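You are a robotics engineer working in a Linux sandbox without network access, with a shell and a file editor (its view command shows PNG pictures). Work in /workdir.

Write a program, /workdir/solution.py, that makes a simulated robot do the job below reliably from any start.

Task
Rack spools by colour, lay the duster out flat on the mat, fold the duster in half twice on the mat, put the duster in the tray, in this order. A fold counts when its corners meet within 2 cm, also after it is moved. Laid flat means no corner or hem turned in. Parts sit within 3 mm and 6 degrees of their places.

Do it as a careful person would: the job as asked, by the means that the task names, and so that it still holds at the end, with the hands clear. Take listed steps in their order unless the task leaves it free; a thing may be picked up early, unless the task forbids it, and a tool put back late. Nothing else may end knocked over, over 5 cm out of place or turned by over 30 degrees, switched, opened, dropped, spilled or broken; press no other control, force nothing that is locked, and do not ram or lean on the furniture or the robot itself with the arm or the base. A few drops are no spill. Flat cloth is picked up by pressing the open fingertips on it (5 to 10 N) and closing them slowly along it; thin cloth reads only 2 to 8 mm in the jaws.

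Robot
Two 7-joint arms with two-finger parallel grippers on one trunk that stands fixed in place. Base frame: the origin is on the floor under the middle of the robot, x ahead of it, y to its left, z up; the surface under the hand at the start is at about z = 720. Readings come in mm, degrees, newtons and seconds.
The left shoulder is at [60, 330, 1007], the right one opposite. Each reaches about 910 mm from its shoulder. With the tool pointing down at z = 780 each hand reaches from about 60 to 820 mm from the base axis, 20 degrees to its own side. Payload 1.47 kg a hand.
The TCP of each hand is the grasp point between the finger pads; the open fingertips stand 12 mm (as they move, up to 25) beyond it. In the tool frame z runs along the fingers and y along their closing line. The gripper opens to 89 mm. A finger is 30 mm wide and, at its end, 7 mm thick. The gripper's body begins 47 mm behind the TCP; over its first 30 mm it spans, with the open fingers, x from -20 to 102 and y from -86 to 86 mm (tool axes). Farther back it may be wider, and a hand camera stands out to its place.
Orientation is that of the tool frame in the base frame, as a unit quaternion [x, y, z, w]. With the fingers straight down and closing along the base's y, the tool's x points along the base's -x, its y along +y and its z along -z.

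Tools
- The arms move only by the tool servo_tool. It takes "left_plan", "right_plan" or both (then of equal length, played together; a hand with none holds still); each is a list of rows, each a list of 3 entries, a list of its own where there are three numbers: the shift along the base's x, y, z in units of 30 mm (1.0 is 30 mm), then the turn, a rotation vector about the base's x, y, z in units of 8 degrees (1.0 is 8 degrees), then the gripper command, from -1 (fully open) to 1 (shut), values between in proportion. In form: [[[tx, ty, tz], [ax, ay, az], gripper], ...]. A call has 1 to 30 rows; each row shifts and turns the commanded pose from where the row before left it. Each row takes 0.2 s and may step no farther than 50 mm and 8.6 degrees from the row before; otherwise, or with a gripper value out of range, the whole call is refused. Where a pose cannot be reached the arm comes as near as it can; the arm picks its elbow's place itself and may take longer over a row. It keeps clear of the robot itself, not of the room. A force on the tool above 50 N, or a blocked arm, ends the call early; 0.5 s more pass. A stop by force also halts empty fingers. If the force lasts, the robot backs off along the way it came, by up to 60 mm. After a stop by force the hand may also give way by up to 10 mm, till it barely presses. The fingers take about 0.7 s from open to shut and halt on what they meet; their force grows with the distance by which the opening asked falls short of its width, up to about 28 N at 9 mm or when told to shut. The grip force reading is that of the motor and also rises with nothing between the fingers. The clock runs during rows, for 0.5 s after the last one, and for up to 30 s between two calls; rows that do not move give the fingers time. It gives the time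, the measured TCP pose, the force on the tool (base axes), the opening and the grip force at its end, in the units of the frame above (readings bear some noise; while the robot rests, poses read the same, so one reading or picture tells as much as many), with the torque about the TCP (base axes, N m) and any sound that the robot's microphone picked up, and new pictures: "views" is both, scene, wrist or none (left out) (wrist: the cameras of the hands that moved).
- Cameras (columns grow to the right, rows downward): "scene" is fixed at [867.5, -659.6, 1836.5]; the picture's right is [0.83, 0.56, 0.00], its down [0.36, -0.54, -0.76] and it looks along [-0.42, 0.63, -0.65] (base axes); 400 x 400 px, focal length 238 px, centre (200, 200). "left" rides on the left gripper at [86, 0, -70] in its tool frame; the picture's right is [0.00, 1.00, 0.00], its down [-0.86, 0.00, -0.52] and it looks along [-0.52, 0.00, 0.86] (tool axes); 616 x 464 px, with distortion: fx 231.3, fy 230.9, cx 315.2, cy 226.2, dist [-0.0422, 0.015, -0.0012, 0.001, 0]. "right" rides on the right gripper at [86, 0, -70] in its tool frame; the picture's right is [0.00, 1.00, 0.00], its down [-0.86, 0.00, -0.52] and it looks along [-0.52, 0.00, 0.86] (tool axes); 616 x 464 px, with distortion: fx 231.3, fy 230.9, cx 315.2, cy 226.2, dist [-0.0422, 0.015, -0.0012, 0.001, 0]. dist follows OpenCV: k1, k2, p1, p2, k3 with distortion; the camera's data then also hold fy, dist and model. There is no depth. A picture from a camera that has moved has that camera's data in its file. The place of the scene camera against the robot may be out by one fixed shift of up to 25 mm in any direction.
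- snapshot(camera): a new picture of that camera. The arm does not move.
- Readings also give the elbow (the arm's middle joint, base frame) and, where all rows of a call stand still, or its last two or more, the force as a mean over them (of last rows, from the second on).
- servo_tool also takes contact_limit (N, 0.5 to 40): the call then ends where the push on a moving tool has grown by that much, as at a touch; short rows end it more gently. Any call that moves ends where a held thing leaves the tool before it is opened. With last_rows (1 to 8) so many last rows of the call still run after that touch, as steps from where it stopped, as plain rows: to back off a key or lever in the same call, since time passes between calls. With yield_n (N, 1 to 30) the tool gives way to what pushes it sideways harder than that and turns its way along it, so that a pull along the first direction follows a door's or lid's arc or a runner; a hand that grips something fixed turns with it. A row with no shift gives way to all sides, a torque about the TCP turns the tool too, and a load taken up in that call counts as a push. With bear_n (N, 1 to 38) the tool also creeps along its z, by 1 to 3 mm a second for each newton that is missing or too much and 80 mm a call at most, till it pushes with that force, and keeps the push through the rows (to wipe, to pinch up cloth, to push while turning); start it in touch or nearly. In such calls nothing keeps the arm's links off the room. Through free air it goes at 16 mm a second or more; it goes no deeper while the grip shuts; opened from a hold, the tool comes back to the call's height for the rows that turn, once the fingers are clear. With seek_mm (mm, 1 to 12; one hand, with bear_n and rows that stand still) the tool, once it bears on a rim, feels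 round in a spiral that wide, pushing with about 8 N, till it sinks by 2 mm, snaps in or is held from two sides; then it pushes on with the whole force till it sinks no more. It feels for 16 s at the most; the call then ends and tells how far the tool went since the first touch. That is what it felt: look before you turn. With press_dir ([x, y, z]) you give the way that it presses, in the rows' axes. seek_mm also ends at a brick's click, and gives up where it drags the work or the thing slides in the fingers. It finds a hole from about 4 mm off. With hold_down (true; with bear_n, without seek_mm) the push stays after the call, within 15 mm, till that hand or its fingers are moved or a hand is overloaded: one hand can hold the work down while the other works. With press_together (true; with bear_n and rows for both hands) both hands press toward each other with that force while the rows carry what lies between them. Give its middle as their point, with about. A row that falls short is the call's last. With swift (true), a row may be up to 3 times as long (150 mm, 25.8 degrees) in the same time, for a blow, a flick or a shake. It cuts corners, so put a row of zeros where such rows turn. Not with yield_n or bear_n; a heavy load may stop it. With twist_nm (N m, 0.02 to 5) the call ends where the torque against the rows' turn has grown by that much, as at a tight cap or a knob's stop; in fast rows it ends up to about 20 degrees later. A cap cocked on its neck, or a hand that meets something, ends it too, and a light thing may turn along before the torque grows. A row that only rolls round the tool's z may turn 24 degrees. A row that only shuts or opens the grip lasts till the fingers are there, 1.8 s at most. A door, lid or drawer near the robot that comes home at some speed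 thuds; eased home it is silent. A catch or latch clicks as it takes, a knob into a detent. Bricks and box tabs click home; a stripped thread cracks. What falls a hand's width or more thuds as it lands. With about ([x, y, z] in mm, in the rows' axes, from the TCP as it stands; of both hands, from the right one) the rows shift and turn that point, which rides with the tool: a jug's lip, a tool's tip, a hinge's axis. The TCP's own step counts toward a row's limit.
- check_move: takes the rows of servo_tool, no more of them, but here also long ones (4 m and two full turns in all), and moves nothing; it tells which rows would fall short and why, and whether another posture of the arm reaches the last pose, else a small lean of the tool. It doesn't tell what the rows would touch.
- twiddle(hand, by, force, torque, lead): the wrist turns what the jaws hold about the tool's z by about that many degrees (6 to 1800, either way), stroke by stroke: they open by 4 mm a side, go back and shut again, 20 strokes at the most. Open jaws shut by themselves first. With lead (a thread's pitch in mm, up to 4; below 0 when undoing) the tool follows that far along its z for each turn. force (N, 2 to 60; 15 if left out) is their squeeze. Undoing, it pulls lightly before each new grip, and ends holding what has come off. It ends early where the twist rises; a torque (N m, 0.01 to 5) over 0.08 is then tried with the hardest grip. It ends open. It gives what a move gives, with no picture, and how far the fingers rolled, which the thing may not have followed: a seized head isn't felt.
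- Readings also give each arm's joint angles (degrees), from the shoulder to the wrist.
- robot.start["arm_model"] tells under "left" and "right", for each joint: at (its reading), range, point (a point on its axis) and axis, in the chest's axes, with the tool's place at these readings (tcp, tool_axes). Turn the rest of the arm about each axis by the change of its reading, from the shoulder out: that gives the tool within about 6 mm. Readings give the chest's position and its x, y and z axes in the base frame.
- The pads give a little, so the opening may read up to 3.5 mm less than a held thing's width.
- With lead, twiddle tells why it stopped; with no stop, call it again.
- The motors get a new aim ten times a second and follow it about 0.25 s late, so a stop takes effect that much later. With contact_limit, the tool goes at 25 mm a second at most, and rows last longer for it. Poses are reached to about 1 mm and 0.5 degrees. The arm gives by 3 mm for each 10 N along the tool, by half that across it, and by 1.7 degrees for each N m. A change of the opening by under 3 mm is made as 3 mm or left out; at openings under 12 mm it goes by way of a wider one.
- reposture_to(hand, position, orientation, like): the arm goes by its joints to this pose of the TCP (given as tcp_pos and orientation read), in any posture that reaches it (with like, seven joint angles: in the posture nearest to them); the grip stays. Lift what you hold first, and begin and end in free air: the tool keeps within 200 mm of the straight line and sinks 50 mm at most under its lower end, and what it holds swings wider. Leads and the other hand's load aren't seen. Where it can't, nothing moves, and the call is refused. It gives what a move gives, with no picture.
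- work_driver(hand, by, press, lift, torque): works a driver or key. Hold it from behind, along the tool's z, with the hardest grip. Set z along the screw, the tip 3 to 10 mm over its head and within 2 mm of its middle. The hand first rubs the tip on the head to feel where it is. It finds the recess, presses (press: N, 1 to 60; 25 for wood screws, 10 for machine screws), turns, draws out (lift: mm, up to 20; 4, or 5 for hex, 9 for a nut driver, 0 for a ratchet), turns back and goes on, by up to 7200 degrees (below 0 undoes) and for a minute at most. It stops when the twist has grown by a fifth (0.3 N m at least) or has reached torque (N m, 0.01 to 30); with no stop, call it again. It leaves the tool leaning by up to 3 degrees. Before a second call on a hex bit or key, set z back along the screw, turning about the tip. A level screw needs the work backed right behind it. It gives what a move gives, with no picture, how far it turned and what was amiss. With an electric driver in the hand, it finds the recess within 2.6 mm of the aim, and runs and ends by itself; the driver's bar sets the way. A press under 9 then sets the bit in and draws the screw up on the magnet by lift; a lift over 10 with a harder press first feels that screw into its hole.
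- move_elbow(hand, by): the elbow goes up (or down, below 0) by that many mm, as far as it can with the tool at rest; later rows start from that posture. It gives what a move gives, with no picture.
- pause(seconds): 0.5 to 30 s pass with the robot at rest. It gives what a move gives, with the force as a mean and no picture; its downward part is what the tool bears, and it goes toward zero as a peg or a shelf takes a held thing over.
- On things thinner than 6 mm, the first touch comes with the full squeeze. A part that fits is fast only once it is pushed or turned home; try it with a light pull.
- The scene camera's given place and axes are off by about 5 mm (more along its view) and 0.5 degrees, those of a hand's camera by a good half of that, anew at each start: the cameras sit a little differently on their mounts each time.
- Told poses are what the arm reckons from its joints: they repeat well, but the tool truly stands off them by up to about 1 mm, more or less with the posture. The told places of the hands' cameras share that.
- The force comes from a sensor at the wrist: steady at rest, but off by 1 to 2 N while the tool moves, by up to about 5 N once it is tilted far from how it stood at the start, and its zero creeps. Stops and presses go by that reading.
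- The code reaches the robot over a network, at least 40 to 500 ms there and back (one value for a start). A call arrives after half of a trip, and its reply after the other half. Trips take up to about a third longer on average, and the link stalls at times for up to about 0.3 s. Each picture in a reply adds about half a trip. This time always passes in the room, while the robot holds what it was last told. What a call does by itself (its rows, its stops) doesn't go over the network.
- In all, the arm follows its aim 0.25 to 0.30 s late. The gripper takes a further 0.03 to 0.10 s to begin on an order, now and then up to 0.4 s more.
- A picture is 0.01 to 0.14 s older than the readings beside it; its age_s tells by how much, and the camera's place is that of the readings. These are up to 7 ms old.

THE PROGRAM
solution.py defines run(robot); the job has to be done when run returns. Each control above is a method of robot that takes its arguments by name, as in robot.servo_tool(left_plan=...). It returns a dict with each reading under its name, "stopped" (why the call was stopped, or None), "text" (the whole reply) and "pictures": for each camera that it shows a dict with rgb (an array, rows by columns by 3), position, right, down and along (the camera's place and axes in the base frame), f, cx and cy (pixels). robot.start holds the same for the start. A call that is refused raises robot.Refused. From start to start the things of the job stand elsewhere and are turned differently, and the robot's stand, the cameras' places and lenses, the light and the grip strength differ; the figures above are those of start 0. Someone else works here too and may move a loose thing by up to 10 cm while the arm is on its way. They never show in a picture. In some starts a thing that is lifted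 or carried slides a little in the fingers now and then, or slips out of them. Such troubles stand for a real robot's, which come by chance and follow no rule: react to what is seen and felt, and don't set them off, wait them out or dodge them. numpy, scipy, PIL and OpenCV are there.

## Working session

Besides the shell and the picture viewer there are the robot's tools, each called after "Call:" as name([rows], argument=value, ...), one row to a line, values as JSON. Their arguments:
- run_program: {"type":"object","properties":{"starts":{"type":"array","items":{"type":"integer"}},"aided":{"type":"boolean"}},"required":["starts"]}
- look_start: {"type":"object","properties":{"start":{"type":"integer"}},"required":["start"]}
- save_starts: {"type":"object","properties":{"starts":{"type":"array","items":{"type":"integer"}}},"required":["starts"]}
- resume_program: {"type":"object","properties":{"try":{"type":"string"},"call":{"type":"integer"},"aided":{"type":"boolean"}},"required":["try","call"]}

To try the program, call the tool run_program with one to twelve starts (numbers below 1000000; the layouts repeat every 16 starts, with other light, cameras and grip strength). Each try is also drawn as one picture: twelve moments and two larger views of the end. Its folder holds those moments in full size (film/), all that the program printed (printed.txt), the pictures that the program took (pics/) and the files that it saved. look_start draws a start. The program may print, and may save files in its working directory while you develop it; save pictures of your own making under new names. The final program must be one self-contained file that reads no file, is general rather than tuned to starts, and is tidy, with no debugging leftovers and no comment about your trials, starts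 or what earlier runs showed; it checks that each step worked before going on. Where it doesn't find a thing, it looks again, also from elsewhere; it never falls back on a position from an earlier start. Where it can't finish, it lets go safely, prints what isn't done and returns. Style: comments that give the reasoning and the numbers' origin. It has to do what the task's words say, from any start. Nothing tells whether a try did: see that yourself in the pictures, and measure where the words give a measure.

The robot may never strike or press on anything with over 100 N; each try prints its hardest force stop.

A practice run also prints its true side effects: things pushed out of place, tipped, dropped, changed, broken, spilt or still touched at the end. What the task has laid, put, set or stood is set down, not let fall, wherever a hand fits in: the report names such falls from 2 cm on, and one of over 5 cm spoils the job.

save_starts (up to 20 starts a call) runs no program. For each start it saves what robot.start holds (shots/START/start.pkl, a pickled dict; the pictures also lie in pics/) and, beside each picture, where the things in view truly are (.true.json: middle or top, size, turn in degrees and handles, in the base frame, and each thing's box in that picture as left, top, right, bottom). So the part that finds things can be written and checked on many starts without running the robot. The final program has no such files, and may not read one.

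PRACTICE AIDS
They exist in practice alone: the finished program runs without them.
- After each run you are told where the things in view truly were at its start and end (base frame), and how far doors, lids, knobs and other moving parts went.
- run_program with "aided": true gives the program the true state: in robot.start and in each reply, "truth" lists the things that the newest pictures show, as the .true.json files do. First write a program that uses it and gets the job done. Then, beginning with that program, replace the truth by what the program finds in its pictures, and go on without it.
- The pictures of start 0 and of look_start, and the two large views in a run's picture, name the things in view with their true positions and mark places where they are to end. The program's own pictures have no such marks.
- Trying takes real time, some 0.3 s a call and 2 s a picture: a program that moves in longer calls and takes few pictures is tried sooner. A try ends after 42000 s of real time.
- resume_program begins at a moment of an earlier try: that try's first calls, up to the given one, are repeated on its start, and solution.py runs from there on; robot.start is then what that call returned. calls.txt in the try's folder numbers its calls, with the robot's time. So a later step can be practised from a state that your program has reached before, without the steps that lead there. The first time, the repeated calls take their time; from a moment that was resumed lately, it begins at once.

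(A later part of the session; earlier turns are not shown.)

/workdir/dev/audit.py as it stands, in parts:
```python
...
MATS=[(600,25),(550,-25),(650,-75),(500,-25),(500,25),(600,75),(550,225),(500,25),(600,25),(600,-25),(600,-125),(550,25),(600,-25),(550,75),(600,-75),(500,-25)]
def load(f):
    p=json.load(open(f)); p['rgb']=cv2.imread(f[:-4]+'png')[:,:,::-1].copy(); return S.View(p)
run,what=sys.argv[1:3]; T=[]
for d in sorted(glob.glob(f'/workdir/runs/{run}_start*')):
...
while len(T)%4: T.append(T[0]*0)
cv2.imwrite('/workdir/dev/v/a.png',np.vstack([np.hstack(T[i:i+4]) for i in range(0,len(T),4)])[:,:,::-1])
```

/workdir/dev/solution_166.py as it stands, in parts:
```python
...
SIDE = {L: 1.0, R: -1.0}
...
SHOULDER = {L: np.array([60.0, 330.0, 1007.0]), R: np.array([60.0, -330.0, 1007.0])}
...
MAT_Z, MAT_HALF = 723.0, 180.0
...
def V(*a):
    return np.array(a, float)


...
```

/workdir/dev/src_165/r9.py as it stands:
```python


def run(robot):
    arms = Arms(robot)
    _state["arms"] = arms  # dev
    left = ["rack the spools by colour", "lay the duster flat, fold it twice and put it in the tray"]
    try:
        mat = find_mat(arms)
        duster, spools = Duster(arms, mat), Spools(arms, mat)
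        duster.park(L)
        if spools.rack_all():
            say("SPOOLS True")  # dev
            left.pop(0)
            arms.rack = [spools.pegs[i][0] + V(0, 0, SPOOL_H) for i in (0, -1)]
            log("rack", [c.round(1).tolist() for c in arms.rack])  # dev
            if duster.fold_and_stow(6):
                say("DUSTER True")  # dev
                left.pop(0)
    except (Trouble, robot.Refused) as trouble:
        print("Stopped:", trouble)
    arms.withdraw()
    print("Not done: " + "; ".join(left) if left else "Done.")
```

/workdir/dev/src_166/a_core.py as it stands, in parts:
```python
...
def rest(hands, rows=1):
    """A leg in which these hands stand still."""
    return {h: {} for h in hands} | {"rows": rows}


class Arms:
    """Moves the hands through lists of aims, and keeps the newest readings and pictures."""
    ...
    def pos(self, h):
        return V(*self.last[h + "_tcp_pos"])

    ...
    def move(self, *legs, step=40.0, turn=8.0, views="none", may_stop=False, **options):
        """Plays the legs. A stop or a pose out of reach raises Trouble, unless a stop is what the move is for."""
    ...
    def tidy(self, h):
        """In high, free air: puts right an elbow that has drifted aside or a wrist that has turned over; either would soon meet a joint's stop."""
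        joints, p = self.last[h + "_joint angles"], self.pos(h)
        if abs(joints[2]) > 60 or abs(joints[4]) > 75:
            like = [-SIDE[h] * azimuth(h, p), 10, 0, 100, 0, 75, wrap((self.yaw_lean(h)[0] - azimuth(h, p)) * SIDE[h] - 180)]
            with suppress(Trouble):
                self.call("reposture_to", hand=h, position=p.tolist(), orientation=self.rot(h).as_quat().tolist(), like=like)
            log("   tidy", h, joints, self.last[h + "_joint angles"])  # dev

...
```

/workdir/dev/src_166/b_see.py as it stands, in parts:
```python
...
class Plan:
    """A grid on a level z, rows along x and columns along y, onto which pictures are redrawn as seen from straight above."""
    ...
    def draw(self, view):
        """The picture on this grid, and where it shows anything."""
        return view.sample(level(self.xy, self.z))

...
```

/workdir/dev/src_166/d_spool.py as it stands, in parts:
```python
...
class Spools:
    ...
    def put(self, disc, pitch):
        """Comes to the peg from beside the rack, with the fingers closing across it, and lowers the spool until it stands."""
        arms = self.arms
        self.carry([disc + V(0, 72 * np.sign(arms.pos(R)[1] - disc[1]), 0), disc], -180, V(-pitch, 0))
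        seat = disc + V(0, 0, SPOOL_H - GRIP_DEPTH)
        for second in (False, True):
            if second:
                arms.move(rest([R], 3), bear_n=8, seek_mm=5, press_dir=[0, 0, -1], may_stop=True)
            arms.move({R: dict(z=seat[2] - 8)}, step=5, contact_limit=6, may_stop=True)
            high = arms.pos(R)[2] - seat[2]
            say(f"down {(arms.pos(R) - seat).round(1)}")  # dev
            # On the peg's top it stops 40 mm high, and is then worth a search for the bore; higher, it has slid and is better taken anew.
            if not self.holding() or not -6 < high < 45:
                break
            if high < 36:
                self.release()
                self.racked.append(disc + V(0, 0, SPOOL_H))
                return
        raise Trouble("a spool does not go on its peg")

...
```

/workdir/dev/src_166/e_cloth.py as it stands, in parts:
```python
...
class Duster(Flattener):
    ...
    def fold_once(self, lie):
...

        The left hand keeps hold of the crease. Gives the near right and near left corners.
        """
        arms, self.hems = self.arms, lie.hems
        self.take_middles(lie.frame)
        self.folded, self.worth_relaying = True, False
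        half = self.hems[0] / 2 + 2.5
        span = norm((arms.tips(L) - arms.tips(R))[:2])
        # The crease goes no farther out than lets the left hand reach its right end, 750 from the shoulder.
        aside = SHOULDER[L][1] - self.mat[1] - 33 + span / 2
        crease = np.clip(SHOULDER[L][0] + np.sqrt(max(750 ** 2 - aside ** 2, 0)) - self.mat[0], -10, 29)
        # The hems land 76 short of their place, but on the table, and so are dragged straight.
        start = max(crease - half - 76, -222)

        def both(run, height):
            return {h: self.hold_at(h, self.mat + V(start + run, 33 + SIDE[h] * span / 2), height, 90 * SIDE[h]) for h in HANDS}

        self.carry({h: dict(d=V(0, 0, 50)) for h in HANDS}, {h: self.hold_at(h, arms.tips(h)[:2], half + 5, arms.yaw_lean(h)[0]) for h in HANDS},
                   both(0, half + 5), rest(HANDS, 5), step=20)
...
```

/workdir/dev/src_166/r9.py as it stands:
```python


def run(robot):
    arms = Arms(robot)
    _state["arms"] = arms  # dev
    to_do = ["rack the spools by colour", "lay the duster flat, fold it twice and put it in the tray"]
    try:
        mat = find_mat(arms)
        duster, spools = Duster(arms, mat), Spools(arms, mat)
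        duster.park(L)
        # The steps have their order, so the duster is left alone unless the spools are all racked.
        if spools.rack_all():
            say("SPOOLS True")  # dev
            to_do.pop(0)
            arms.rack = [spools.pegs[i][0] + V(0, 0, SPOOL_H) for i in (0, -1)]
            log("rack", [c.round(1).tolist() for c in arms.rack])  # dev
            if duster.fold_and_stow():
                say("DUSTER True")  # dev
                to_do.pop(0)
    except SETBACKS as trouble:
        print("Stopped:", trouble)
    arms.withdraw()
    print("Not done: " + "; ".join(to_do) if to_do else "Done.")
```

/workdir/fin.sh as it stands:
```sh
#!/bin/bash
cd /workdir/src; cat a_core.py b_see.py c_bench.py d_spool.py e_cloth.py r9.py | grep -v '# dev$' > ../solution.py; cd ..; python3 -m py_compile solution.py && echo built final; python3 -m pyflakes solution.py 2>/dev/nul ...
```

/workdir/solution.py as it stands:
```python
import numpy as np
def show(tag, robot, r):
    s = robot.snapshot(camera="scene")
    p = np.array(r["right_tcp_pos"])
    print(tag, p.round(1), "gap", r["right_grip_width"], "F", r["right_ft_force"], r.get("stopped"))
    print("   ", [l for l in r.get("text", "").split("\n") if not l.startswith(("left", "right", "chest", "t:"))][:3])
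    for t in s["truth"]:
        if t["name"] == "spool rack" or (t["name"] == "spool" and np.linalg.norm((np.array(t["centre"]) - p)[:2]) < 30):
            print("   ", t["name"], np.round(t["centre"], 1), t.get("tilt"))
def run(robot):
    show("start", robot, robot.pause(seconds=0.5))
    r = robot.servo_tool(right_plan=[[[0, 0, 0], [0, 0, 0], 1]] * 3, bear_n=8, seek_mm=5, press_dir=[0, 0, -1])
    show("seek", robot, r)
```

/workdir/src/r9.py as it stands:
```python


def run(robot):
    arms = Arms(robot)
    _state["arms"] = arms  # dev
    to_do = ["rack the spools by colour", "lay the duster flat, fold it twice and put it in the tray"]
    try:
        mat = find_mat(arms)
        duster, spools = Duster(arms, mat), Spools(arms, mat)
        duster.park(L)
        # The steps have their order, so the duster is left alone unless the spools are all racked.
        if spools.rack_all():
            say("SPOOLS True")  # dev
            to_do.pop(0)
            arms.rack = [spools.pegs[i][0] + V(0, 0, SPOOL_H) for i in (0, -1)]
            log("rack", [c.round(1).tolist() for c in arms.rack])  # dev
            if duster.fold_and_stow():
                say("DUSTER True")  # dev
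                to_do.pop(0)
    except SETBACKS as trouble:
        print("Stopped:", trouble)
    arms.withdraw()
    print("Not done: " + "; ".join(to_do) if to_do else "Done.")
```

```bash
cd /workdir && python3 - <<'E'
def sub(f,a,b):
    s=open(f).read(); assert s.count(a)==1,(f,a,s.count(a)); open(f,'w').write(s.replace(a,b))
f='src/d_spool.py'
sub(f,'''        for second in (False, True):
            if second:
                arms.move(rest([R], 3), bear_n=8, seek_mm=5, press_dir=[0, 0, -1], may_stop=True)
''','''        # If it sticks, a plain push comes before the search for the bore: searching with the spool already on would drag the rack.
        for push in ({}, dict(bear_n=8), dict(bear_n=8, seek_mm=5)):
            if push:
                arms.move(rest([R], 6), press_dir=[0, 0, -1], may_stop=True, **push)
''')
sub(f,"# On the peg's top it stops 40 mm high, and is then worth a search for the bore; higher, it has slid and is better taken anew.","# On the peg's top it stops 40 mm high; higher still, it has slid in the fingers and is better taken anew.")
E
./fin.sh; cat >> solution.py <<'E'


def run(robot):
    arms = Arms(robot)
    arms.asked[R] = 0.0
    for push in (dict(bear_n=8),):
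        r = arms.move(rest([R], 6), press_dir=[0, 0, -1], may_stop=True, **push)
        print(arms.pos(R), r["right_ft_force"], r["stopped"])
        r = arms.move({R: dict(z=775.5 - 8)}, step=5, contact_limit=6, may_stop=True)
        print(arms.pos(R), r["right_ft_force"], r["stopped"])
E
```

```text
built final
1735 solution.py
```

Call:
resume_program(try="166_start206", call=42, aided=true)

```text
start 206: the program ran to its end; ended at 118 s after 3 calls; force stops 0; side effects: spool green is still touched; picture: runs/168_start206/film.png
truly, at the start (base frame, mm): spool middle [627.0, -548.0, 746.0], turned 79.0 degrees; spool middle [446.0, -415.0, 746.0], turned 162.0 degrees; spool middle [702.0, -487.0, 746.0], turned 165.0 degrees; spool middle [541.0, -431.0, 746.0], turned -19.0 degrees; spool middle [522.0, -529.0, 746.0], turned -68.0 degrees; spool middle [669.0, -396.0, 746.0], turned 56.0 degrees; duster middle [467.0, 296.0, 738.0], its own corners [[511.0, 394.0, 721.0], [449.0, 295.0, 721.0], [495.0, 272.0, 721.0], [494.0, 350.0, 722.0]], 27% lying open; mat top [600.0, -75.0, 723.0], turned -90.0 degrees; duster tray top [730.0, 250.0, 724.0], turned -90.0 degrees; spool rack middle [605.0, -305.0, 749.0], turned -90.0 degrees
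truly, at the end (base frame, mm): spool middle [627.0, -548.0, 746.0], turned 79.0 degrees; spool middle [511.0, -302.0, 764.0], turned 163.0 degrees; spool middle [573.0, -302.0, 764.0], turned 165.0 degrees; spool middle [635.0, -303.0, 764.0], turned -19.0 degrees; spool middle [522.0, -529.0, 746.0], turned -68.0 degrees; spool middle [759.0, -304.0, 764.0], turned 56.0 degrees; duster middle [467.0, 296.0, 738.0], its own corners [[511.0, 394.0, 721.0], [449.0, 295.0, 721.0], [495.0, 272.0, 721.0], [494.0, 350.0, 722.0]], 27% lying open; mat top [600.0, -75.0, 723.0], turned -90.0 degrees; duster tray top [730.0, 250.0, 724.0], turned -90.0 degrees; spool rack middle [604.0, -303.0, 749.0], turned -90.0 degrees; tray middle [730.0, 250.0, 731.0], turned -90.0 degrees; short divider middle [560.0, 673.0, 737.0], turned 0.0 degrees
[ 573.  -302.9  798.9] [1.2, -2.2, 0.7] None
[ 572.7 -302.9  776.2] [-0.1, -0.7, 0.9] stopped in row 7 (right hand): the force on the tool changed by as much as was asked; the commanded pose now lies on the row's line, as far along as the tool got
```

View /workdir/runs/166_start201/film.png

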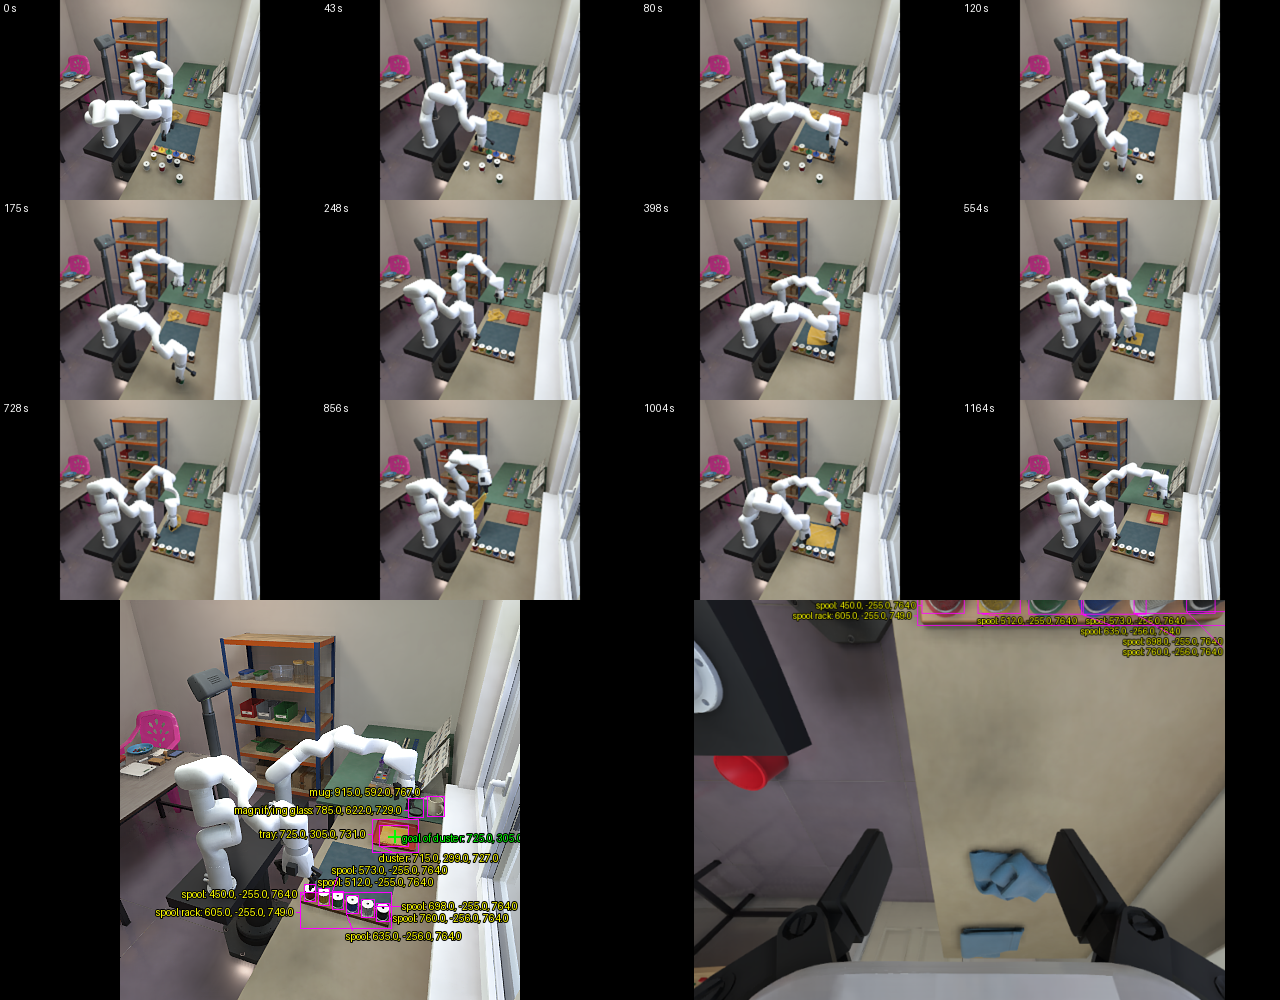

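```bash
cd /workdir && ./fin.sh && cat > dev/audit2.py <<'E'
# all looks straight down on the packet over the mat (z=950), with the first-fold glance before each
import sys
a=sys.argv; sys.argv=['x','none','flat']
exec(open('/workdir/dev/audit.py').read().split("run,what")[0]); T=[]
for st in map(int,a[2:]):
    d=f'/workdir/runs/{a[1]}_start{st}'; m=np.array(MATS[st%16],float)
    n=lambda f:int(os.path.basename(f).split('_')[0])
    F=sorted(glob.glob(d+'/pics/*t.json'),key=n)
    for f0,f in zip(F,F[1:]):
        p=json.load(open(f))
        if 'left' in f and abs(p['position'][2]-1020)<12 and 'right' in f0 and n(f0)!=n(f) and not os.path.exists(f0.replace('right','left')):
            for g in (f0,f):
                pl=S.Plan(m+(-40,15),(130,200),725,1.2); im=pl.draw(load(g))[0][::-1,::-1].copy()
                cv2.putText(im,f'{st} c{n(g)}',(3,14),0,.5,(255,255,255),1); T.append(im)
while len(T)%4: T.append(T[0]*0)
cv2.imwrite('/workdir/dev/v/a.png',np.vstack([np.hstack(T[i:i+4]) for i in range(0,len(T),4)])[:,:,::-1])
E
python3 dev/audit2.py 166 207 211 209
```

```text
built final
1735 solution.py
```

View /workdir/dev/v/a.png

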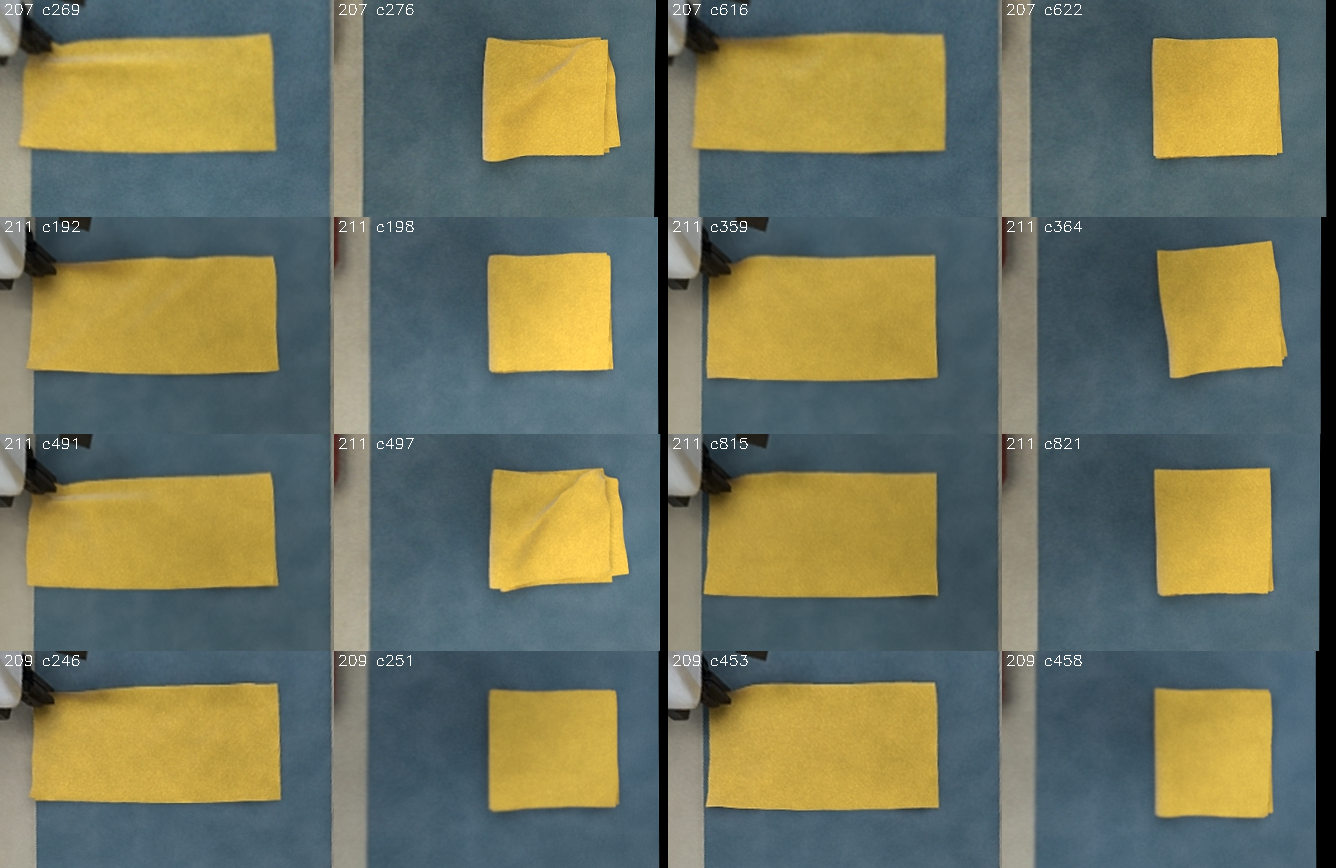

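```bash
cd /workdir && python3 - <<'E'
def sub(f,a,b):
    s=open(f).read(); assert s.count(a)==1,(f,a,s.count(a)); open(f,'w').write(s.replace(a,b))
f='src/e_cloth.py'
sub(f,'''        # The crease goes no farther out than lets the left hand reach its right end, 750 from the shoulder.
        aside = SHOULDER[L][1] - self.mat[1] - 33 + span / 2
''','''        # The left hand must reach the crease's right end, 750 from the shoulder at most, so the crease goes as far left as stays
        # 10 within the mat, and no farther out than that reach allows.
        middle = MAT_HALF - 10 - self.hems[1] / 2
        aside = SHOULDER[L][1] - self.mat[1] - middle + span / 2
''')
sub(f,"V(start + run, 33 + SIDE[h] * span / 2)","V(start + run, middle + SIDE[h] * span / 2)")
E
./fin.sh; diff dev/solution_166.py solution.py
```

```text
built final
1737 solution.py
912,914c912,915
<         for second in (False, True):
<             if second:
<                 arms.move(rest([R], 3), bear_n=8, seek_mm=5, press_dir=[0, 0, -1], may_stop=True)
---
>         # If it sticks, a plain push comes before the search for the bore: searching with the spool already on would drag the rack.
>         for push in ({}, dict(bear_n=8), dict(bear_n=8, seek_mm=5)):
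>             if push:
>                 arms.move(rest([R], 6), press_dir=[0, 0, -1], may_stop=True, **push)
917c918
<             # On the peg's top it stops 40 mm high, and is then worth a search for the bore; higher, it has slid and is better taken anew.
---
>             # On the peg's top it stops 40 mm high; higher still, it has slid in the fingers and is better taken anew.
1578,1579c1579,1582
<         # The crease goes no farther out than lets the left hand reach its right end, 750 from the shoulder.
<         aside = SHOULDER[L][1] - self.mat[1] - 33 + span / 2
---
>         # The left hand must reach the crease's right end, 750 from the shoulder at most, so the crease goes as far left as stays
>         # 10 within the mat, and no farther out than that reach allows.
>         middle = MAT_HALF - 10 - self.hems[1] / 2
>         aside = SHOULDER[L][1] - self.mat[1] - middle + span / 2
1585c1588
<             return {h: self.hold_at(h, self.mat + V(start + run, 33 + SIDE[h] * span / 2), height, 90 * SIDE[h]) for h in HANDS}
---
>             return {h: self.hold_at(h, self.mat + V(start + run, middle + SIDE[h] * span / 2), height, 90 * SIDE[h]) for h in HANDS}
```

Call:
run_program(starts=[212,213,214,215,218,222,226,227,228,229,230,231], aided=false)

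```text
start 212: the program ran to its end; ended at 990 s after 380 calls; force stops 0; side effects: none; picture: runs/169_start212/film.png
truly, at the start (base frame, mm): spool middle [510.0, -461.0, 746.0], turned 159.0 degrees; spool middle [386.0, -313.0, 746.0], turned -1.0 degrees; spool middle [672.0, -303.0, 746.0], turned -86.0 degrees; spool middle [484.0, -289.0, 746.0], turned 120.0 degrees; spool middle [366.0, -381.0, 746.0], turned 179.0 degrees; spool middle [589.0, -316.0, 746.0], turned 19.0 degrees; duster middle [408.0, 374.0, 735.0], its own corners [[455.0, 475.0, 721.0], [380.0, 384.0, 721.0], [398.0, 354.0, 762.0], [457.0, 437.0, 721.0]], 29% lying open; mat top [500.0, 25.0, 723.0], turned -90.0 degrees; duster tray top [630.0, 350.0, 724.0], turned -90.0 degrees; spool rack middle [505.0, -205.0, 749.0], turned -90.0 degrees; tray middle [630.0, 350.0, 731.0], turned -90.0 degrees
truly, at the end (base frame, mm): spool middle [349.0, -205.0, 764.0], turned 159.0 degrees; spool middle [412.0, -205.0, 764.0], turned 49.0 degrees; spool middle [474.0, -205.0, 764.0], turned -85.0 degrees; spool middle [535.0, -205.0, 764.0], turned 165.0 degrees; spool middle [597.0, -205.0, 764.0], turned -92.0 degrees; spool middle [660.0, -205.0, 764.0], turned 19.0 degrees; duster middle [640.0, 337.0, 727.0], its own corners [[579.0, 265.0, 729.0], [579.0, 266.0, 728.0], [583.0, 258.0, 727.0], [576.0, 265.0, 725.0]], 26% lying open; mat top [500.0, 25.0, 723.0], turned -90.0 degrees; duster tray top [630.0, 350.0, 724.0], turned -90.0 degrees; tray middle [630.0, 350.0, 731.0], turned -90.0 degrees; spool rack middle [505.0, -205.0, 749.0], turned -90.0 degrees; mug middle [815.0, 642.0, 767.0], turned -50.0 degrees
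Looking at the spools again: stopped in row 10 (right hand): the held thing left the tool; the commanded pose is now the measured one
Looking at the spools again: the fingers did not close on the spool
Looking at the spools again: stopped in row 21 (right hand): the held thing left the tool; the commanded pose is now the measured one
Starting the duster over: a hand has no room for its move
Done.

start 213: the program ran to its end; ended at 508 s after 199 calls; force stops 0; side effects: none; picture: runs/169_start213/film.png
truly, at the start (base frame, mm): spool middle [522.0, -315.0, 746.0], turned -111.0 degrees; spool middle [424.0, -279.0, 746.0], turned -122.0 degrees; spool middle [685.0, -358.0, 746.0], turned -49.0 degrees; spool middle [543.0, -240.0, 746.0], turned 153.0 degrees; spool middle [435.0, -370.0, 746.0], turned -135.0 degrees; spool middle [701.0, -268.0, 746.0], turned 61.0 degrees; duster middle [481.0, 428.0, 734.0], its own corners [[506.0, 545.0, 721.0], [475.0, 458.0, 720.0], [448.0, 404.0, 741.0], [557.0, 490.0, 721.0]], 31% lying open; mat top [600.0, 75.0, 723.0], turned -90.0 degrees; duster tray top [730.0, 400.0, 724.0], turned -90.0 degrees; spool rack middle [605.0, -155.0, 749.0], turned -90.0 degrees; tray middle [730.0, 400.0, 731.0], turned -90.0 degrees
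truly, at the end (base frame, mm): spool middle [450.0, -154.0, 764.0], turned -111.0 degrees; spool middle [512.0, -154.0, 764.0], turned -123.0 degrees; spool middle [574.0, -154.0, 764.0], turned -48.0 degrees; spool middle [636.0, -154.0, 764.0], turned 124.0 degrees; spool middle [698.0, -154.0, 764.0], turned -135.0 degrees; spool middle [760.0, -154.0, 764.0], turned 60.0 degrees; duster middle [728.0, 386.0, 727.0], its own corners [[668.0, 311.0, 727.0], [668.0, 314.0, 726.0], [666.0, 313.0, 725.0], [669.0, 315.0, 728.0]], 26% lying open; mat top [600.0, 75.0, 723.0], turned -90.0 degrees; duster tray top [730.0, 400.0, 724.0], turned -90.0 degrees; tray middle [730.0, 400.0, 731.0], turned -90.0 degrees; spool rack middle [605.0, -154.0, 749.0], turned -90.0 degrees; magnifying glass middle [785.0, 722.0, 729.0], turned -70.0 degrees; mug middle [915.0, 692.0, 767.0], turned -50.0 degrees
Done.

start 214: the program ran to its end; ended at 4031 s after 1642 calls; force stops 0; side effects: none; picture: runs/169_start214/film.png
truly, at the start (base frame, mm): spool middle [538.0, -297.0, 746.0], turned 76.0 degrees; spool middle [386.0, -131.0, 746.0], turned 117.0 degrees; spool middle [701.0, -138.0, 746.0], turned -4.0 degrees; spool middle [538.0, -93.0, 746.0], turned -4.0 degrees; spool middle [434.0, -238.0, 746.0], turned 172.0 degrees; spool middle [615.0, -104.0, 746.0], turned -5.0 degrees; duster middle [411.0, 517.0, 736.0], its own corners [[448.0, 635.0, 721.0], [405.0, 545.0, 721.0], [372.0, 500.0, 722.0], [468.0, 520.0, 721.0]], 27% lying open; mat top [550.0, 225.0, 723.0], turned -90.0 degrees; duster tray top [680.0, 550.0, 724.0], turned -90.0 degrees; spool rack middle [555.0, -5.0, 749.0], turned -90.0 degrees; tray middle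 [680.0, 550.0, 731.0], turned -90.0 degrees
truly, at the end (base frame, mm): spool middle [399.0, -6.0, 764.0], turned 88.0 degrees; spool middle [461.0, -6.0, 764.0], turned 117.0 degrees; spool middle [523.0, -6.0, 764.0], turned -4.0 degrees; spool middle [585.0, -5.0, 764.0], turned -5.0 degrees; spool middle [647.0, -5.0, 764.0], turned 168.0 degrees; spool middle [709.0, -5.0, 764.0], turned -10.0 degrees; duster middle [583.0, 247.0, 724.0], its own corners [[724.0, 110.0, 732.0], [712.0, 400.0, 724.0], [440.0, 386.0, 727.0], [477.0, 109.0, 724.0]], 98% lying open; mat top [550.0, 225.0, 723.0], turned -90.0 degrees; duster tray top [680.0, 550.0, 724.0], turned -90.0 degrees; tray middle [680.0, 550.0, 731.0], turned -90.0 degrees; spool rack middle [554.0, -6.0, 749.0], turned -90.0 degrees; blue shorts middle [554.0, -548.0, 740.0], its own corners (two of the hem, then the upper outer ends) [[616.0, -624.0, 751.0], [516.0, -555.0, 721.0], [619.0, -536.0, 722.0], [592.0, -643.0, 730.0]], the middle of its top edge [664.0, -604.0, 723.0], 25% lying open; short divider middle [510.0, 973.0, 737.0], turned 0.0 degrees
Looking at the spools again: a spool has gone from its place
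Starting the duster over: the corners do not meet
Starting the duster over: the duster does not come flat
Starting the duster over: the hand can't get at the duster
Starting the duster over: the duster does not come flat
Starting the duster over: the duster does not come flat
Starting the duster over: the duster does not come flat
Starting the duster over: the hand can't get at the duster
Starting the duster over: the duster does not come flat
Starting the duster over: the duster does not come flat
Starting the duster over: the duster does not come flat
Starting the duster over: the duster does not come flat
Starting the duster over: the duster does not come flat
Starting the duster over: the hand can't get at the duster
Starting the duster over: the duster does not come flat
Starting the duster over: the duster does not come flat
Starting the duster over: the duster does not come flat
Not done: lay the duster flat, fold it twice and put it in the tray

start 215: the program ran to its end; ended at 1977 s after 823 calls; force stops 0; side effects: none; picture: runs/169_start215/film.png
truly, at the start (base frame, mm): spool middle [483.0, -452.0, 746.0], turned 108.0 degrees; spool middle [353.0, -293.0, 746.0], turned 57.0 degrees; spool middle [713.0, -294.0, 746.0], turned 6.0 degrees; spool middle [509.0, -341.0, 746.0], turned 80.0 degrees; spool middle [339.0, -384.0, 746.0], turned -34.0 degrees; spool middle [633.0, -335.0, 746.0], turned -97.0 degrees; duster middle [392.0, 336.0, 736.0], its own corners [[381.0, 451.0, 721.0], [368.0, 342.0, 721.0], [392.0, 291.0, 771.0], [406.0, 389.0, 721.0]], 31% lying open; mat top [500.0, 25.0, 723.0], turned -90.0 degrees; duster tray top [630.0, 350.0, 724.0], turned -90.0 degrees; spool rack middle [505.0,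 -205.0, 749.0], turned -90.0 degrees; tray middle [630.0, 350.0, 731.0], turned -90.0 degrees
truly, at the end (base frame, mm): spool middle [348.0, -205.0, 764.0], turned 105.0 degrees; spool middle [410.0, -205.0, 764.0], turned 57.0 degrees; spool middle [472.0, -206.0, 764.0], turned 7.0 degrees; spool middle [534.0, -205.0, 764.0], turned 80.0 degrees; spool middle [596.0, -205.0, 764.0], turned -34.0 degrees; spool middle [658.0, -206.0, 764.0], turned -97.0 degrees; duster middle [619.0, 342.0, 727.0], its own corners [[552.0, 274.0, 725.0], [550.0, 277.0, 725.0], [549.0, 279.0, 734.0], [550.0, 276.0, 726.0]], 28% lying open; mat top [500.0, 25.0, 723.0], turned -90.0 degrees; duster tray top [630.0, 350.0, 724.0], turned -90.0 degrees; tray middle [630.0, 350.0, 731.0], turned -90.0 degrees; spool rack middle [503.0, -205.0, 749.0], turned -90.0 degrees; magnifying glass middle [685.0, 672.0, 729.0], turned -70.0 degrees; mug middle [815.0, 642.0, 767.0], turned -50.0 degrees
Looking at the spools again: a spool does not go on its peg
Starting the duster over: the duster does not come flat
Starting the duster over: the duster does not come flat
Starting the duster over: the second fold is askew
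Starting the duster over: the duster does not come flat
Done.

start 218: the program ran to its end; ended at 1718 s after 609 calls; force stops 0; side effects: none; picture: runs/169_start218/film.png
truly, at the start (base frame, mm): spool middle [609.0, -655.0, 746.0], turned 136.0 degrees; spool middle [555.0, -522.0, 746.0], turned 24.0 degrees; spool middle [749.0, -522.0, 746.0], turned -54.0 degrees; spool middle [621.0, -441.0, 746.0], turned -47.0 degrees; spool middle [431.0, -492.0, 746.0], turned 68.0 degrees; spool middle [746.0, -436.0, 746.0], turned -6.0 degrees; duster middle [477.0, 170.0, 737.0], its own corners [[490.0, 282.0, 721.0], [451.0, 180.0, 721.0], [462.0, 145.0, 766.0], [538.0, 214.0, 721.0]], 27% lying open; mat top [600.0, -125.0, 723.0], turned -90.0 degrees; duster tray top [730.0, 200.0, 724.0], turned -90.0 degrees; spool rack middle [605.0, -355.0, 749.0], turned -90.0 degrees
truly, at the end (base frame, mm): spool middle [446.0, -353.0, 764.0], turned 135.0 degrees; spool middle [508.0, -353.0, 764.0], turned 24.0 degrees; spool middle [570.0, -353.0, 764.0], turned -54.0 degrees; spool middle [632.0, -353.0, 764.0], turned -76.0 degrees; spool middle [694.0, -353.0, 764.0], turned 69.0 degrees; spool middle [756.0, -353.0, 764.0], turned -47.0 degrees; duster middle [736.0, 198.0, 727.0], its own corners [[685.0, 118.0, 733.0], [684.0, 128.0, 736.0], [681.0, 117.0, 725.0], [683.0, 119.0, 732.0]], 26% lying open; mat top [600.0, -125.0, 723.0], turned -90.0 degrees; duster tray top [723.0, 207.0, 724.0], turned -87.0 degrees; tray middle [723.0, 207.0, 731.0], turned -87.0 degrees; spool rack middle [601.0, -353.0, 749.0], turned -90.0 degrees; magnifying glass middle [785.0, 522.0, 729.0], turned -70.0 degrees; mug middle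 [915.0, 492.0, 767.0], turned -50.0 degrees
Looking at the spools again: a peg is not where it was
Starting the duster over: the duster does not come flat
Starting the duster over: the corners do not meet
Starting the duster over: the fingers found no cloth
Done.

start 222: the program ran to its end; ended at 505 s after 196 calls; force stops 0; side effects: none; picture: runs/169_start222/film.png
truly, at the start (base frame, mm): spool middle [627.0, -548.0, 746.0], turned 79.0 degrees; spool middle [446.0, -415.0, 746.0], turned 162.0 degrees; spool middle [702.0, -487.0, 746.0], turned 165.0 degrees; spool middle [541.0, -431.0, 746.0], turned -19.0 degrees; spool middle [522.0, -529.0, 746.0], turned -68.0 degrees; spool middle [669.0, -396.0, 746.0], turned 56.0 degrees; duster middle [467.0, 296.0, 738.0], its own corners [[511.0, 394.0, 721.0], [449.0, 295.0, 721.0], [495.0, 272.0, 721.0], [494.0, 350.0, 722.0]], 27% lying open; mat top [600.0, -75.0, 723.0], turned -90.0 degrees; duster tray top [730.0, 250.0, 724.0], turned -90.0 degrees; spool rack middle [605.0, -305.0, 749.0], turned -90.0 degrees; tray middle [730.0, 250.0, 731.0], turned -90.0 degrees
truly, at the end (base frame, mm): spool middle [448.0, -302.0, 764.0], turned 78.0 degrees; spool middle [510.0, -302.0, 764.0], turned 163.0 degrees; spool middle [572.0, -302.0, 764.0], turned 165.0 degrees; spool middle [634.0, -302.0, 764.0], turned -18.0 degrees; spool middle [696.0, -302.0, 764.0], turned -70.0 degrees; spool middle [758.0, -302.0, 764.0], turned 56.0 degrees; duster middle [732.0, 235.0, 727.0], its own corners [[675.0, 156.0, 729.0], [674.0, 160.0, 729.0], [671.0, 161.0, 725.0], [675.0, 162.0, 732.0]], 27% lying open; mat top [600.0, -75.0, 723.0], turned -90.0 degrees; duster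 tray top [730.0, 250.0, 724.0], turned -90.0 degrees; tray middle [730.0, 250.0, 731.0], turned -90.0 degrees; spool rack middle [603.0, -302.0, 749.0], turned -90.0 degrees; magnifying glass middle [785.0, 572.0, 729.0], turned -70.0 degrees; mug middle [915.0, 542.0, 767.0], turned -50.0 degrees
Done.

start 226: the program ran to its end; ended at 1366 s after 488 calls; force stops 0; side effects: none; picture: runs/169_start226/film.png
truly, at the start (base frame, mm): spool middle [562.0, -565.0, 746.0], turned 124.0 degrees; spool middle [540.0, -404.0, 746.0], turned 77.0 degrees; spool middle [751.0, -514.0, 746.0], turned 25.0 degrees; spool middle [634.0, -402.0, 746.0], turned 117.0 degrees; spool middle [551.0, -484.0, 746.0], turned 31.0 degrees; spool middle [758.0, -404.0, 746.0], turned -158.0 degrees; duster middle [507.0, 302.0, 739.0], its own corners [[547.0, 394.0, 721.0], [494.0, 308.0, 721.0], [549.0, 285.0, 727.0], [549.0, 359.0, 721.0]], 28% lying open; mat top [650.0, -75.0, 723.0], turned -90.0 degrees; duster tray top [780.0, 250.0, 724.0], turned -90.0 degrees
truly, at the end (base frame, mm): spool middle [501.0, -304.0, 764.0], turned 124.0 degrees; spool middle [562.0, -305.0, 764.0], turned 107.0 degrees; spool middle [625.0, -305.0, 764.0], turned 24.0 degrees; spool middle [687.0, -305.0, 764.0], turned 114.0 degrees; spool middle [749.0, -305.0, 764.0], turned 61.0 degrees; spool middle [810.0, -305.0, 764.0], turned -158.0 degrees; duster middle [775.0, 251.0, 728.0], its own corners [[731.0, 174.0, 725.0], [730.0, 177.0, 726.0], [728.0, 160.0, 725.0], [728.0, 166.0, 730.0]], 27% lying open; mat top [650.0, -75.0, 723.0], turned -90.0 degrees; duster tray top [773.0, 258.0, 724.0], turned -87.0 degrees; tray middle [773.0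, 258.0, 731.0], turned -87.0 degrees; spool rack middle [656.0, -305.0, 749.0], turned -90.0 degrees; magnifying glass middle [835.0, 572.0, 729.0], turned -70.0 degrees; mug middle [965.0, 542.0, 767.0], turned -50.0 degrees
truly, parts that move: window handle turns from 0 (shut) to 90 (open) degrees: 0 at the start, 0 to 0 on the way, 0 at the end
Starting the duster over: the corners do not meet
Starting the duster over: the duster does not come flat
Done.

start 227: the program ran to its end; ended at 599 s after 261 calls; force stops 0; side effects: none; picture: runs/169_start227/film.png
truly, at the start (base frame, mm): spool middle [563.0, -403.0, 746.0], turned -93.0 degrees; spool middle [347.0, -368.0, 746.0], turned 15.0 degrees; spool middle [748.0, -323.0, 746.0], turned -6.0 degrees; spool middle [472.0, -347.0, 746.0], turned -165.0 degrees; spool middle [420.0, -489.0, 746.0], turned -128.0 degrees; spool middle [665.0, -339.0, 746.0], turned 116.0 degrees; duster middle [406.0, 361.0, 737.0], its own corners [[440.0, 469.0, 721.0], [406.0, 383.0, 720.0], [395.0, 326.0, 755.0], [460.0, 416.0, 721.0]], 24% lying open; mat top [500.0, -25.0, 723.0], turned -90.0 degrees; duster tray top [630.0, 300.0, 724.0], turned -90.0 degrees; spool rack middle [505.0, -255.0, 749.0], turned -90.0 degrees; tray middle [630.0, 300.0, 731.0], turned -90.0 degrees
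truly, at the end (base frame, mm): spool middle [350.0, -258.0, 764.0], turned -93.0 degrees; spool middle [412.0, -258.0, 764.0], turned 15.0 degrees; spool middle [474.0, -258.0, 764.0], turned 39.0 degrees; spool middle [536.0, -258.0, 764.0], turned -155.0 degrees; spool middle [598.0, -258.0, 764.0], turned -135.0 degrees; spool middle [660.0, -257.0, 764.0], turned 164.0 degrees; duster middle [630.0, 285.0, 727.0], its own corners [[575.0, 205.0, 729.0], [570.0, 212.0, 725.0], [569.0, 213.0, 725.0], [577.0, 207.0, 731.0]], 27% lying open; mat top [500.0, -25.0, 723.0], turned -90.0 degrees; duster tray top [630.0, 300.0, 724.0], turned -90.0 degrees; tray middle [630.0, 300.0, 731.0], turned -90.0 degrees; spool rack middle [505.0, -257.0, 749.0], turned -90.0 degrees; magnifying glass middle [685.0, 622.0, 729.0], turned -70.0 degrees; mug middle [815.0, 592.0, 767.0], turned -50.0 degrees
Looking at the spools again: a spool does not go on its peg
Done.

start 228: the program ran to its end; ended at 3893 s after 1566 calls; force stops 0; side effects: none; picture: runs/169_start228/film.png
truly, at the start (base frame, mm): spool middle [510.0, -461.0, 746.0], turned 159.0 degrees; spool middle [386.0, -313.0, 746.0], turned -1.0 degrees; spool middle [672.0, -303.0, 746.0], turned -86.0 degrees; spool middle [484.0, -289.0, 746.0], turned 120.0 degrees; spool middle [366.0, -381.0, 746.0], turned 179.0 degrees; spool middle [589.0, -316.0, 746.0], turned 19.0 degrees; duster middle [408.0, 374.0, 735.0], its own corners [[455.0, 475.0, 721.0], [380.0, 384.0, 721.0], [398.0, 354.0, 762.0], [457.0, 437.0, 721.0]], 29% lying open; mat top [500.0, 25.0, 723.0], turned -90.0 degrees; duster tray top [630.0, 350.0, 724.0], turned -90.0 degrees; spool rack middle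 [505.0, -205.0, 749.0], turned -90.0 degrees; tray middle [630.0, 350.0, 731.0], turned -90.0 degrees
truly, at the end (base frame, mm): spool middle [350.0, -205.0, 764.0], turned 159.0 degrees; spool middle [412.0, -205.0, 764.0], turned -62.0 degrees; spool middle [474.0, -205.0, 764.0], turned -84.0 degrees; spool middle [536.0, -205.0, 764.0], turned 163.0 degrees; spool middle [598.0, -205.0, 764.0], turned 180.0 degrees; spool middle [660.0, -205.0, 764.0], turned 19.0 degrees; duster middle [622.0, 338.0, 727.0], its own corners [[554.0, 274.0, 732.0], [556.0, 271.0, 733.0], [555.0, 268.0, 730.0], [553.0, 269.0, 725.0]], 27% lying open; mat top [500.0, 25.0, 723.0], turned -90.0 degrees; duster tray top [630.0, 350.0, 724.0], turned -90.0 degrees; tray middle [630.0, 350.0, 731.0], turned -90.0 degrees; spool rack middle [505.0, -205.0, 749.0], turned -90.0 degrees; magnifying glass middle [685.0, 672.0, 729.0], turned -70.0 degrees; mug middle [815.0, 642.0, 767.0], turned -50.0 degrees
Starting the duster over: the duster does not come flat
Starting the duster over: a hand has no room for its move
Starting the duster over: the corners do not meet
Starting the duster over: the duster does not come flat
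Starting the duster over: the duster does not come flat
Starting the duster over: the duster does not come flat
Starting the duster over: the duster does not come flat
Starting the duster over: the first fold is askew
Starting the duster over: the duster does not come flat
Starting the duster over: the duster does not come flat
Done.

start 229: the program ran to its end; ended at 547 s after 213 calls; force stops 0; side effects: none; picture: runs/169_start229/film.png
truly, at the start (base frame, mm): spool middle [522.0, -315.0, 746.0], turned -111.0 degrees; spool middle [424.0, -279.0, 746.0], turned -122.0 degrees; spool middle [685.0, -358.0, 746.0], turned -49.0 degrees; spool middle [543.0, -240.0, 746.0], turned 153.0 degrees; spool middle [435.0, -370.0, 746.0], turned -135.0 degrees; spool middle [701.0, -268.0, 746.0], turned 61.0 degrees; duster middle [481.0, 428.0, 734.0], its own corners [[506.0, 545.0, 721.0], [475.0, 458.0, 720.0], [448.0, 404.0, 741.0], [557.0, 490.0, 721.0]], 31% lying open; mat top [600.0, 75.0, 723.0], turned -90.0 degrees; duster tray top [730.0, 400.0, 724.0], turned -90.0 degrees; blue shorts middle [604.0, -698.0, 740.0], its own corners (two of the hem, then the upper outer ends) [[666.0, -774.0, 751.0], [566.0, -705.0, 721.0], [669.0, -686.0, 722.0], [642.0, -793.0, 730.0]], the middle of its top edge [714.0, -754.0, 723.0], 25% lying open
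truly, at the end (base frame, mm): spool middle [447.0, -152.0, 764.0], turned -110.0 degrees; spool middle [510.0, -152.0, 764.0], turned -122.0 degrees; spool middle [571.0, -152.0, 764.0], turned -48.0 degrees; spool middle [634.0, -152.0, 764.0], turned 123.0 degrees; spool middle [696.0, -152.0, 764.0], turned -135.0 degrees; spool middle [758.0, -152.0, 764.0], turned 61.0 degrees; duster middle [729.0, 387.0, 727.0], its own corners [[673.0, 310.0, 725.0], [667.0, 312.0, 725.0], [665.0, 313.0, 725.0], [671.0, 314.0, 732.0]], 27% lying open; mat top [600.0, 75.0, 723.0], turned -90.0 degrees; duster tray top [730.0, 400.0, 724.0], turned -90.0 degrees; tray middle [730.0, 400.0, 731.0], turned -90.0 degrees; spool rack middle [603.0, -152.0, 749.0], turned -90.0 degrees; magnifying glass middle [785.0, 722.0, 729.0], turned -70.0 degrees; mug middle [915.0, 692.0, 767.0], turned -50.0 degrees
Looking at the spools again: the fingers did not close on the spool
Done.

start 230: the program ran to its end; ended at 1133 s after 462 calls; force stops 0; side effects: none; picture: runs/169_start230/film.png
truly, at the start (base frame, mm): spool middle [538.0, -297.0, 746.0], turned 76.0 degrees; spool middle [386.0, -131.0, 746.0], turned 117.0 degrees; spool middle [701.0, -138.0, 746.0], turned -4.0 degrees; spool middle [538.0, -93.0, 746.0], turned -4.0 degrees; spool middle [434.0, -238.0, 746.0], turned 172.0 degrees; spool middle [615.0, -104.0, 746.0], turned -5.0 degrees; duster middle [411.0, 517.0, 736.0], its own corners [[448.0, 635.0, 721.0], [405.0, 545.0, 721.0], [372.0, 500.0, 722.0], [468.0, 520.0, 721.0]], 27% lying open; mat top [550.0, 225.0, 723.0], turned -90.0 degrees; duster tray top [680.0, 550.0, 724.0], turned -90.0 degrees; spool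 rack middle [555.0, -5.0, 749.0], turned -90.0 degrees; tray middle [680.0, 550.0, 731.0], turned -90.0 degrees
truly, at the end (base frame, mm): spool middle [399.0, -5.0, 764.0], turned 76.0 degrees; spool middle [460.0, -5.0, 764.0], turned 114.0 degrees; spool middle [522.0, -4.0, 764.0], turned -15.0 degrees; spool middle [585.0, -5.0, 764.0], turned -19.0 degrees; spool middle [646.0, -4.0, 764.0], turned 167.0 degrees; spool middle [709.0, -4.0, 764.0], turned -5.0 degrees; duster middle [677.0, 534.0, 727.0], its own corners [[620.0, 460.0, 732.0], [619.0, 459.0, 731.0], [618.0, 458.0, 725.0], [616.0, 459.0, 725.0]], 27% lying open; mat top [550.0, 225.0, 723.0], turned -90.0 degrees; duster tray top [680.0, 550.0, 724.0], turned -90.0 degrees; tray middle [680.0, 550.0, 731.0], turned -90.0 degrees; magnifying glass middle [735.0, 872.0, 729.0], turned -70.0 degrees; mug middle [865.0, 842.0, 767.0], turned -50.0 degrees; spool rack middle [554.0, -4.0, 749.0], turned -90.0 degrees; blue shorts middle [554.0, -548.0, 740.0], its own corners (two of the hem, then the upper outer ends) [[616.0, -624.0, 751.0], [516.0, -555.0, 721.0], [619.0, -536.0, 722.0], [592.0, -643.0, 730.0]], the middle of its top edge [664.0, -604.0, 723.0], 25% lying open
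Looking at the spools again: a spool does not go on its peg
Looking at the spools again: a spool does not go on its peg
Starting the duster over: a hand has no room for its move
Starting the duster over: out of reach
Done.

start 231: the program ran to its end; ended at 526 s after 211 calls; force stops 0; side effects: none; picture: runs/169_start231/film.png
truly, at the start (base frame, mm): spool middle [483.0, -452.0, 746.0], turned 108.0 degrees; spool middle [353.0, -293.0, 746.0], turned 57.0 degrees; spool middle [713.0, -294.0, 746.0], turned 6.0 degrees; spool middle [509.0, -341.0, 746.0], turned 80.0 degrees; spool middle [339.0, -384.0, 746.0], turned -34.0 degrees; spool middle [633.0, -335.0, 746.0], turned -97.0 degrees; duster middle [392.0, 336.0, 736.0], its own corners [[381.0, 451.0, 721.0], [368.0, 342.0, 721.0], [392.0, 291.0, 771.0], [406.0, 389.0, 721.0]], 31% lying open; mat top [500.0, 25.0, 723.0], turned -90.0 degrees; duster tray top [630.0, 350.0, 724.0], turned -90.0 degrees; spool rack middle [505.0, -205.0, 749.0], turned -90.0 degrees; tray middle [630.0, 350.0, 731.0], turned -90.0 degrees
truly, at the end (base frame, mm): spool middle [348.0, -205.0, 764.0], turned 107.0 degrees; spool middle [409.0, -205.0, 764.0], turned 57.0 degrees; spool middle [471.0, -204.0, 764.0], turned 7.0 degrees; spool middle [533.0, -205.0, 764.0], turned 80.0 degrees; spool middle [595.0, -205.0, 764.0], turned -34.0 degrees; spool middle [657.0, -205.0, 764.0], turned -98.0 degrees; duster middle [632.0, 341.0, 728.0], its own corners [[573.0, 261.0, 728.0], [578.0, 268.0, 725.0], [575.0, 268.0, 725.0], [579.0, 264.0, 733.0]], 26% lying open; mat top [500.0, 25.0, 723.0], turned -90.0 degrees; duster tray top [630.0, 350.0, 724.0], turned -90.0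 degrees; tray middle [630.0, 350.0, 731.0], turned -90.0 degrees; spool rack middle [502.0, -205.0, 749.0], turned -90.0 degrees; magnifying glass middle [685.0, 672.0, 729.0], turned -70.0 degrees; mug middle [815.0, 642.0, 767.0], turned -50.0 degrees
Done.
```

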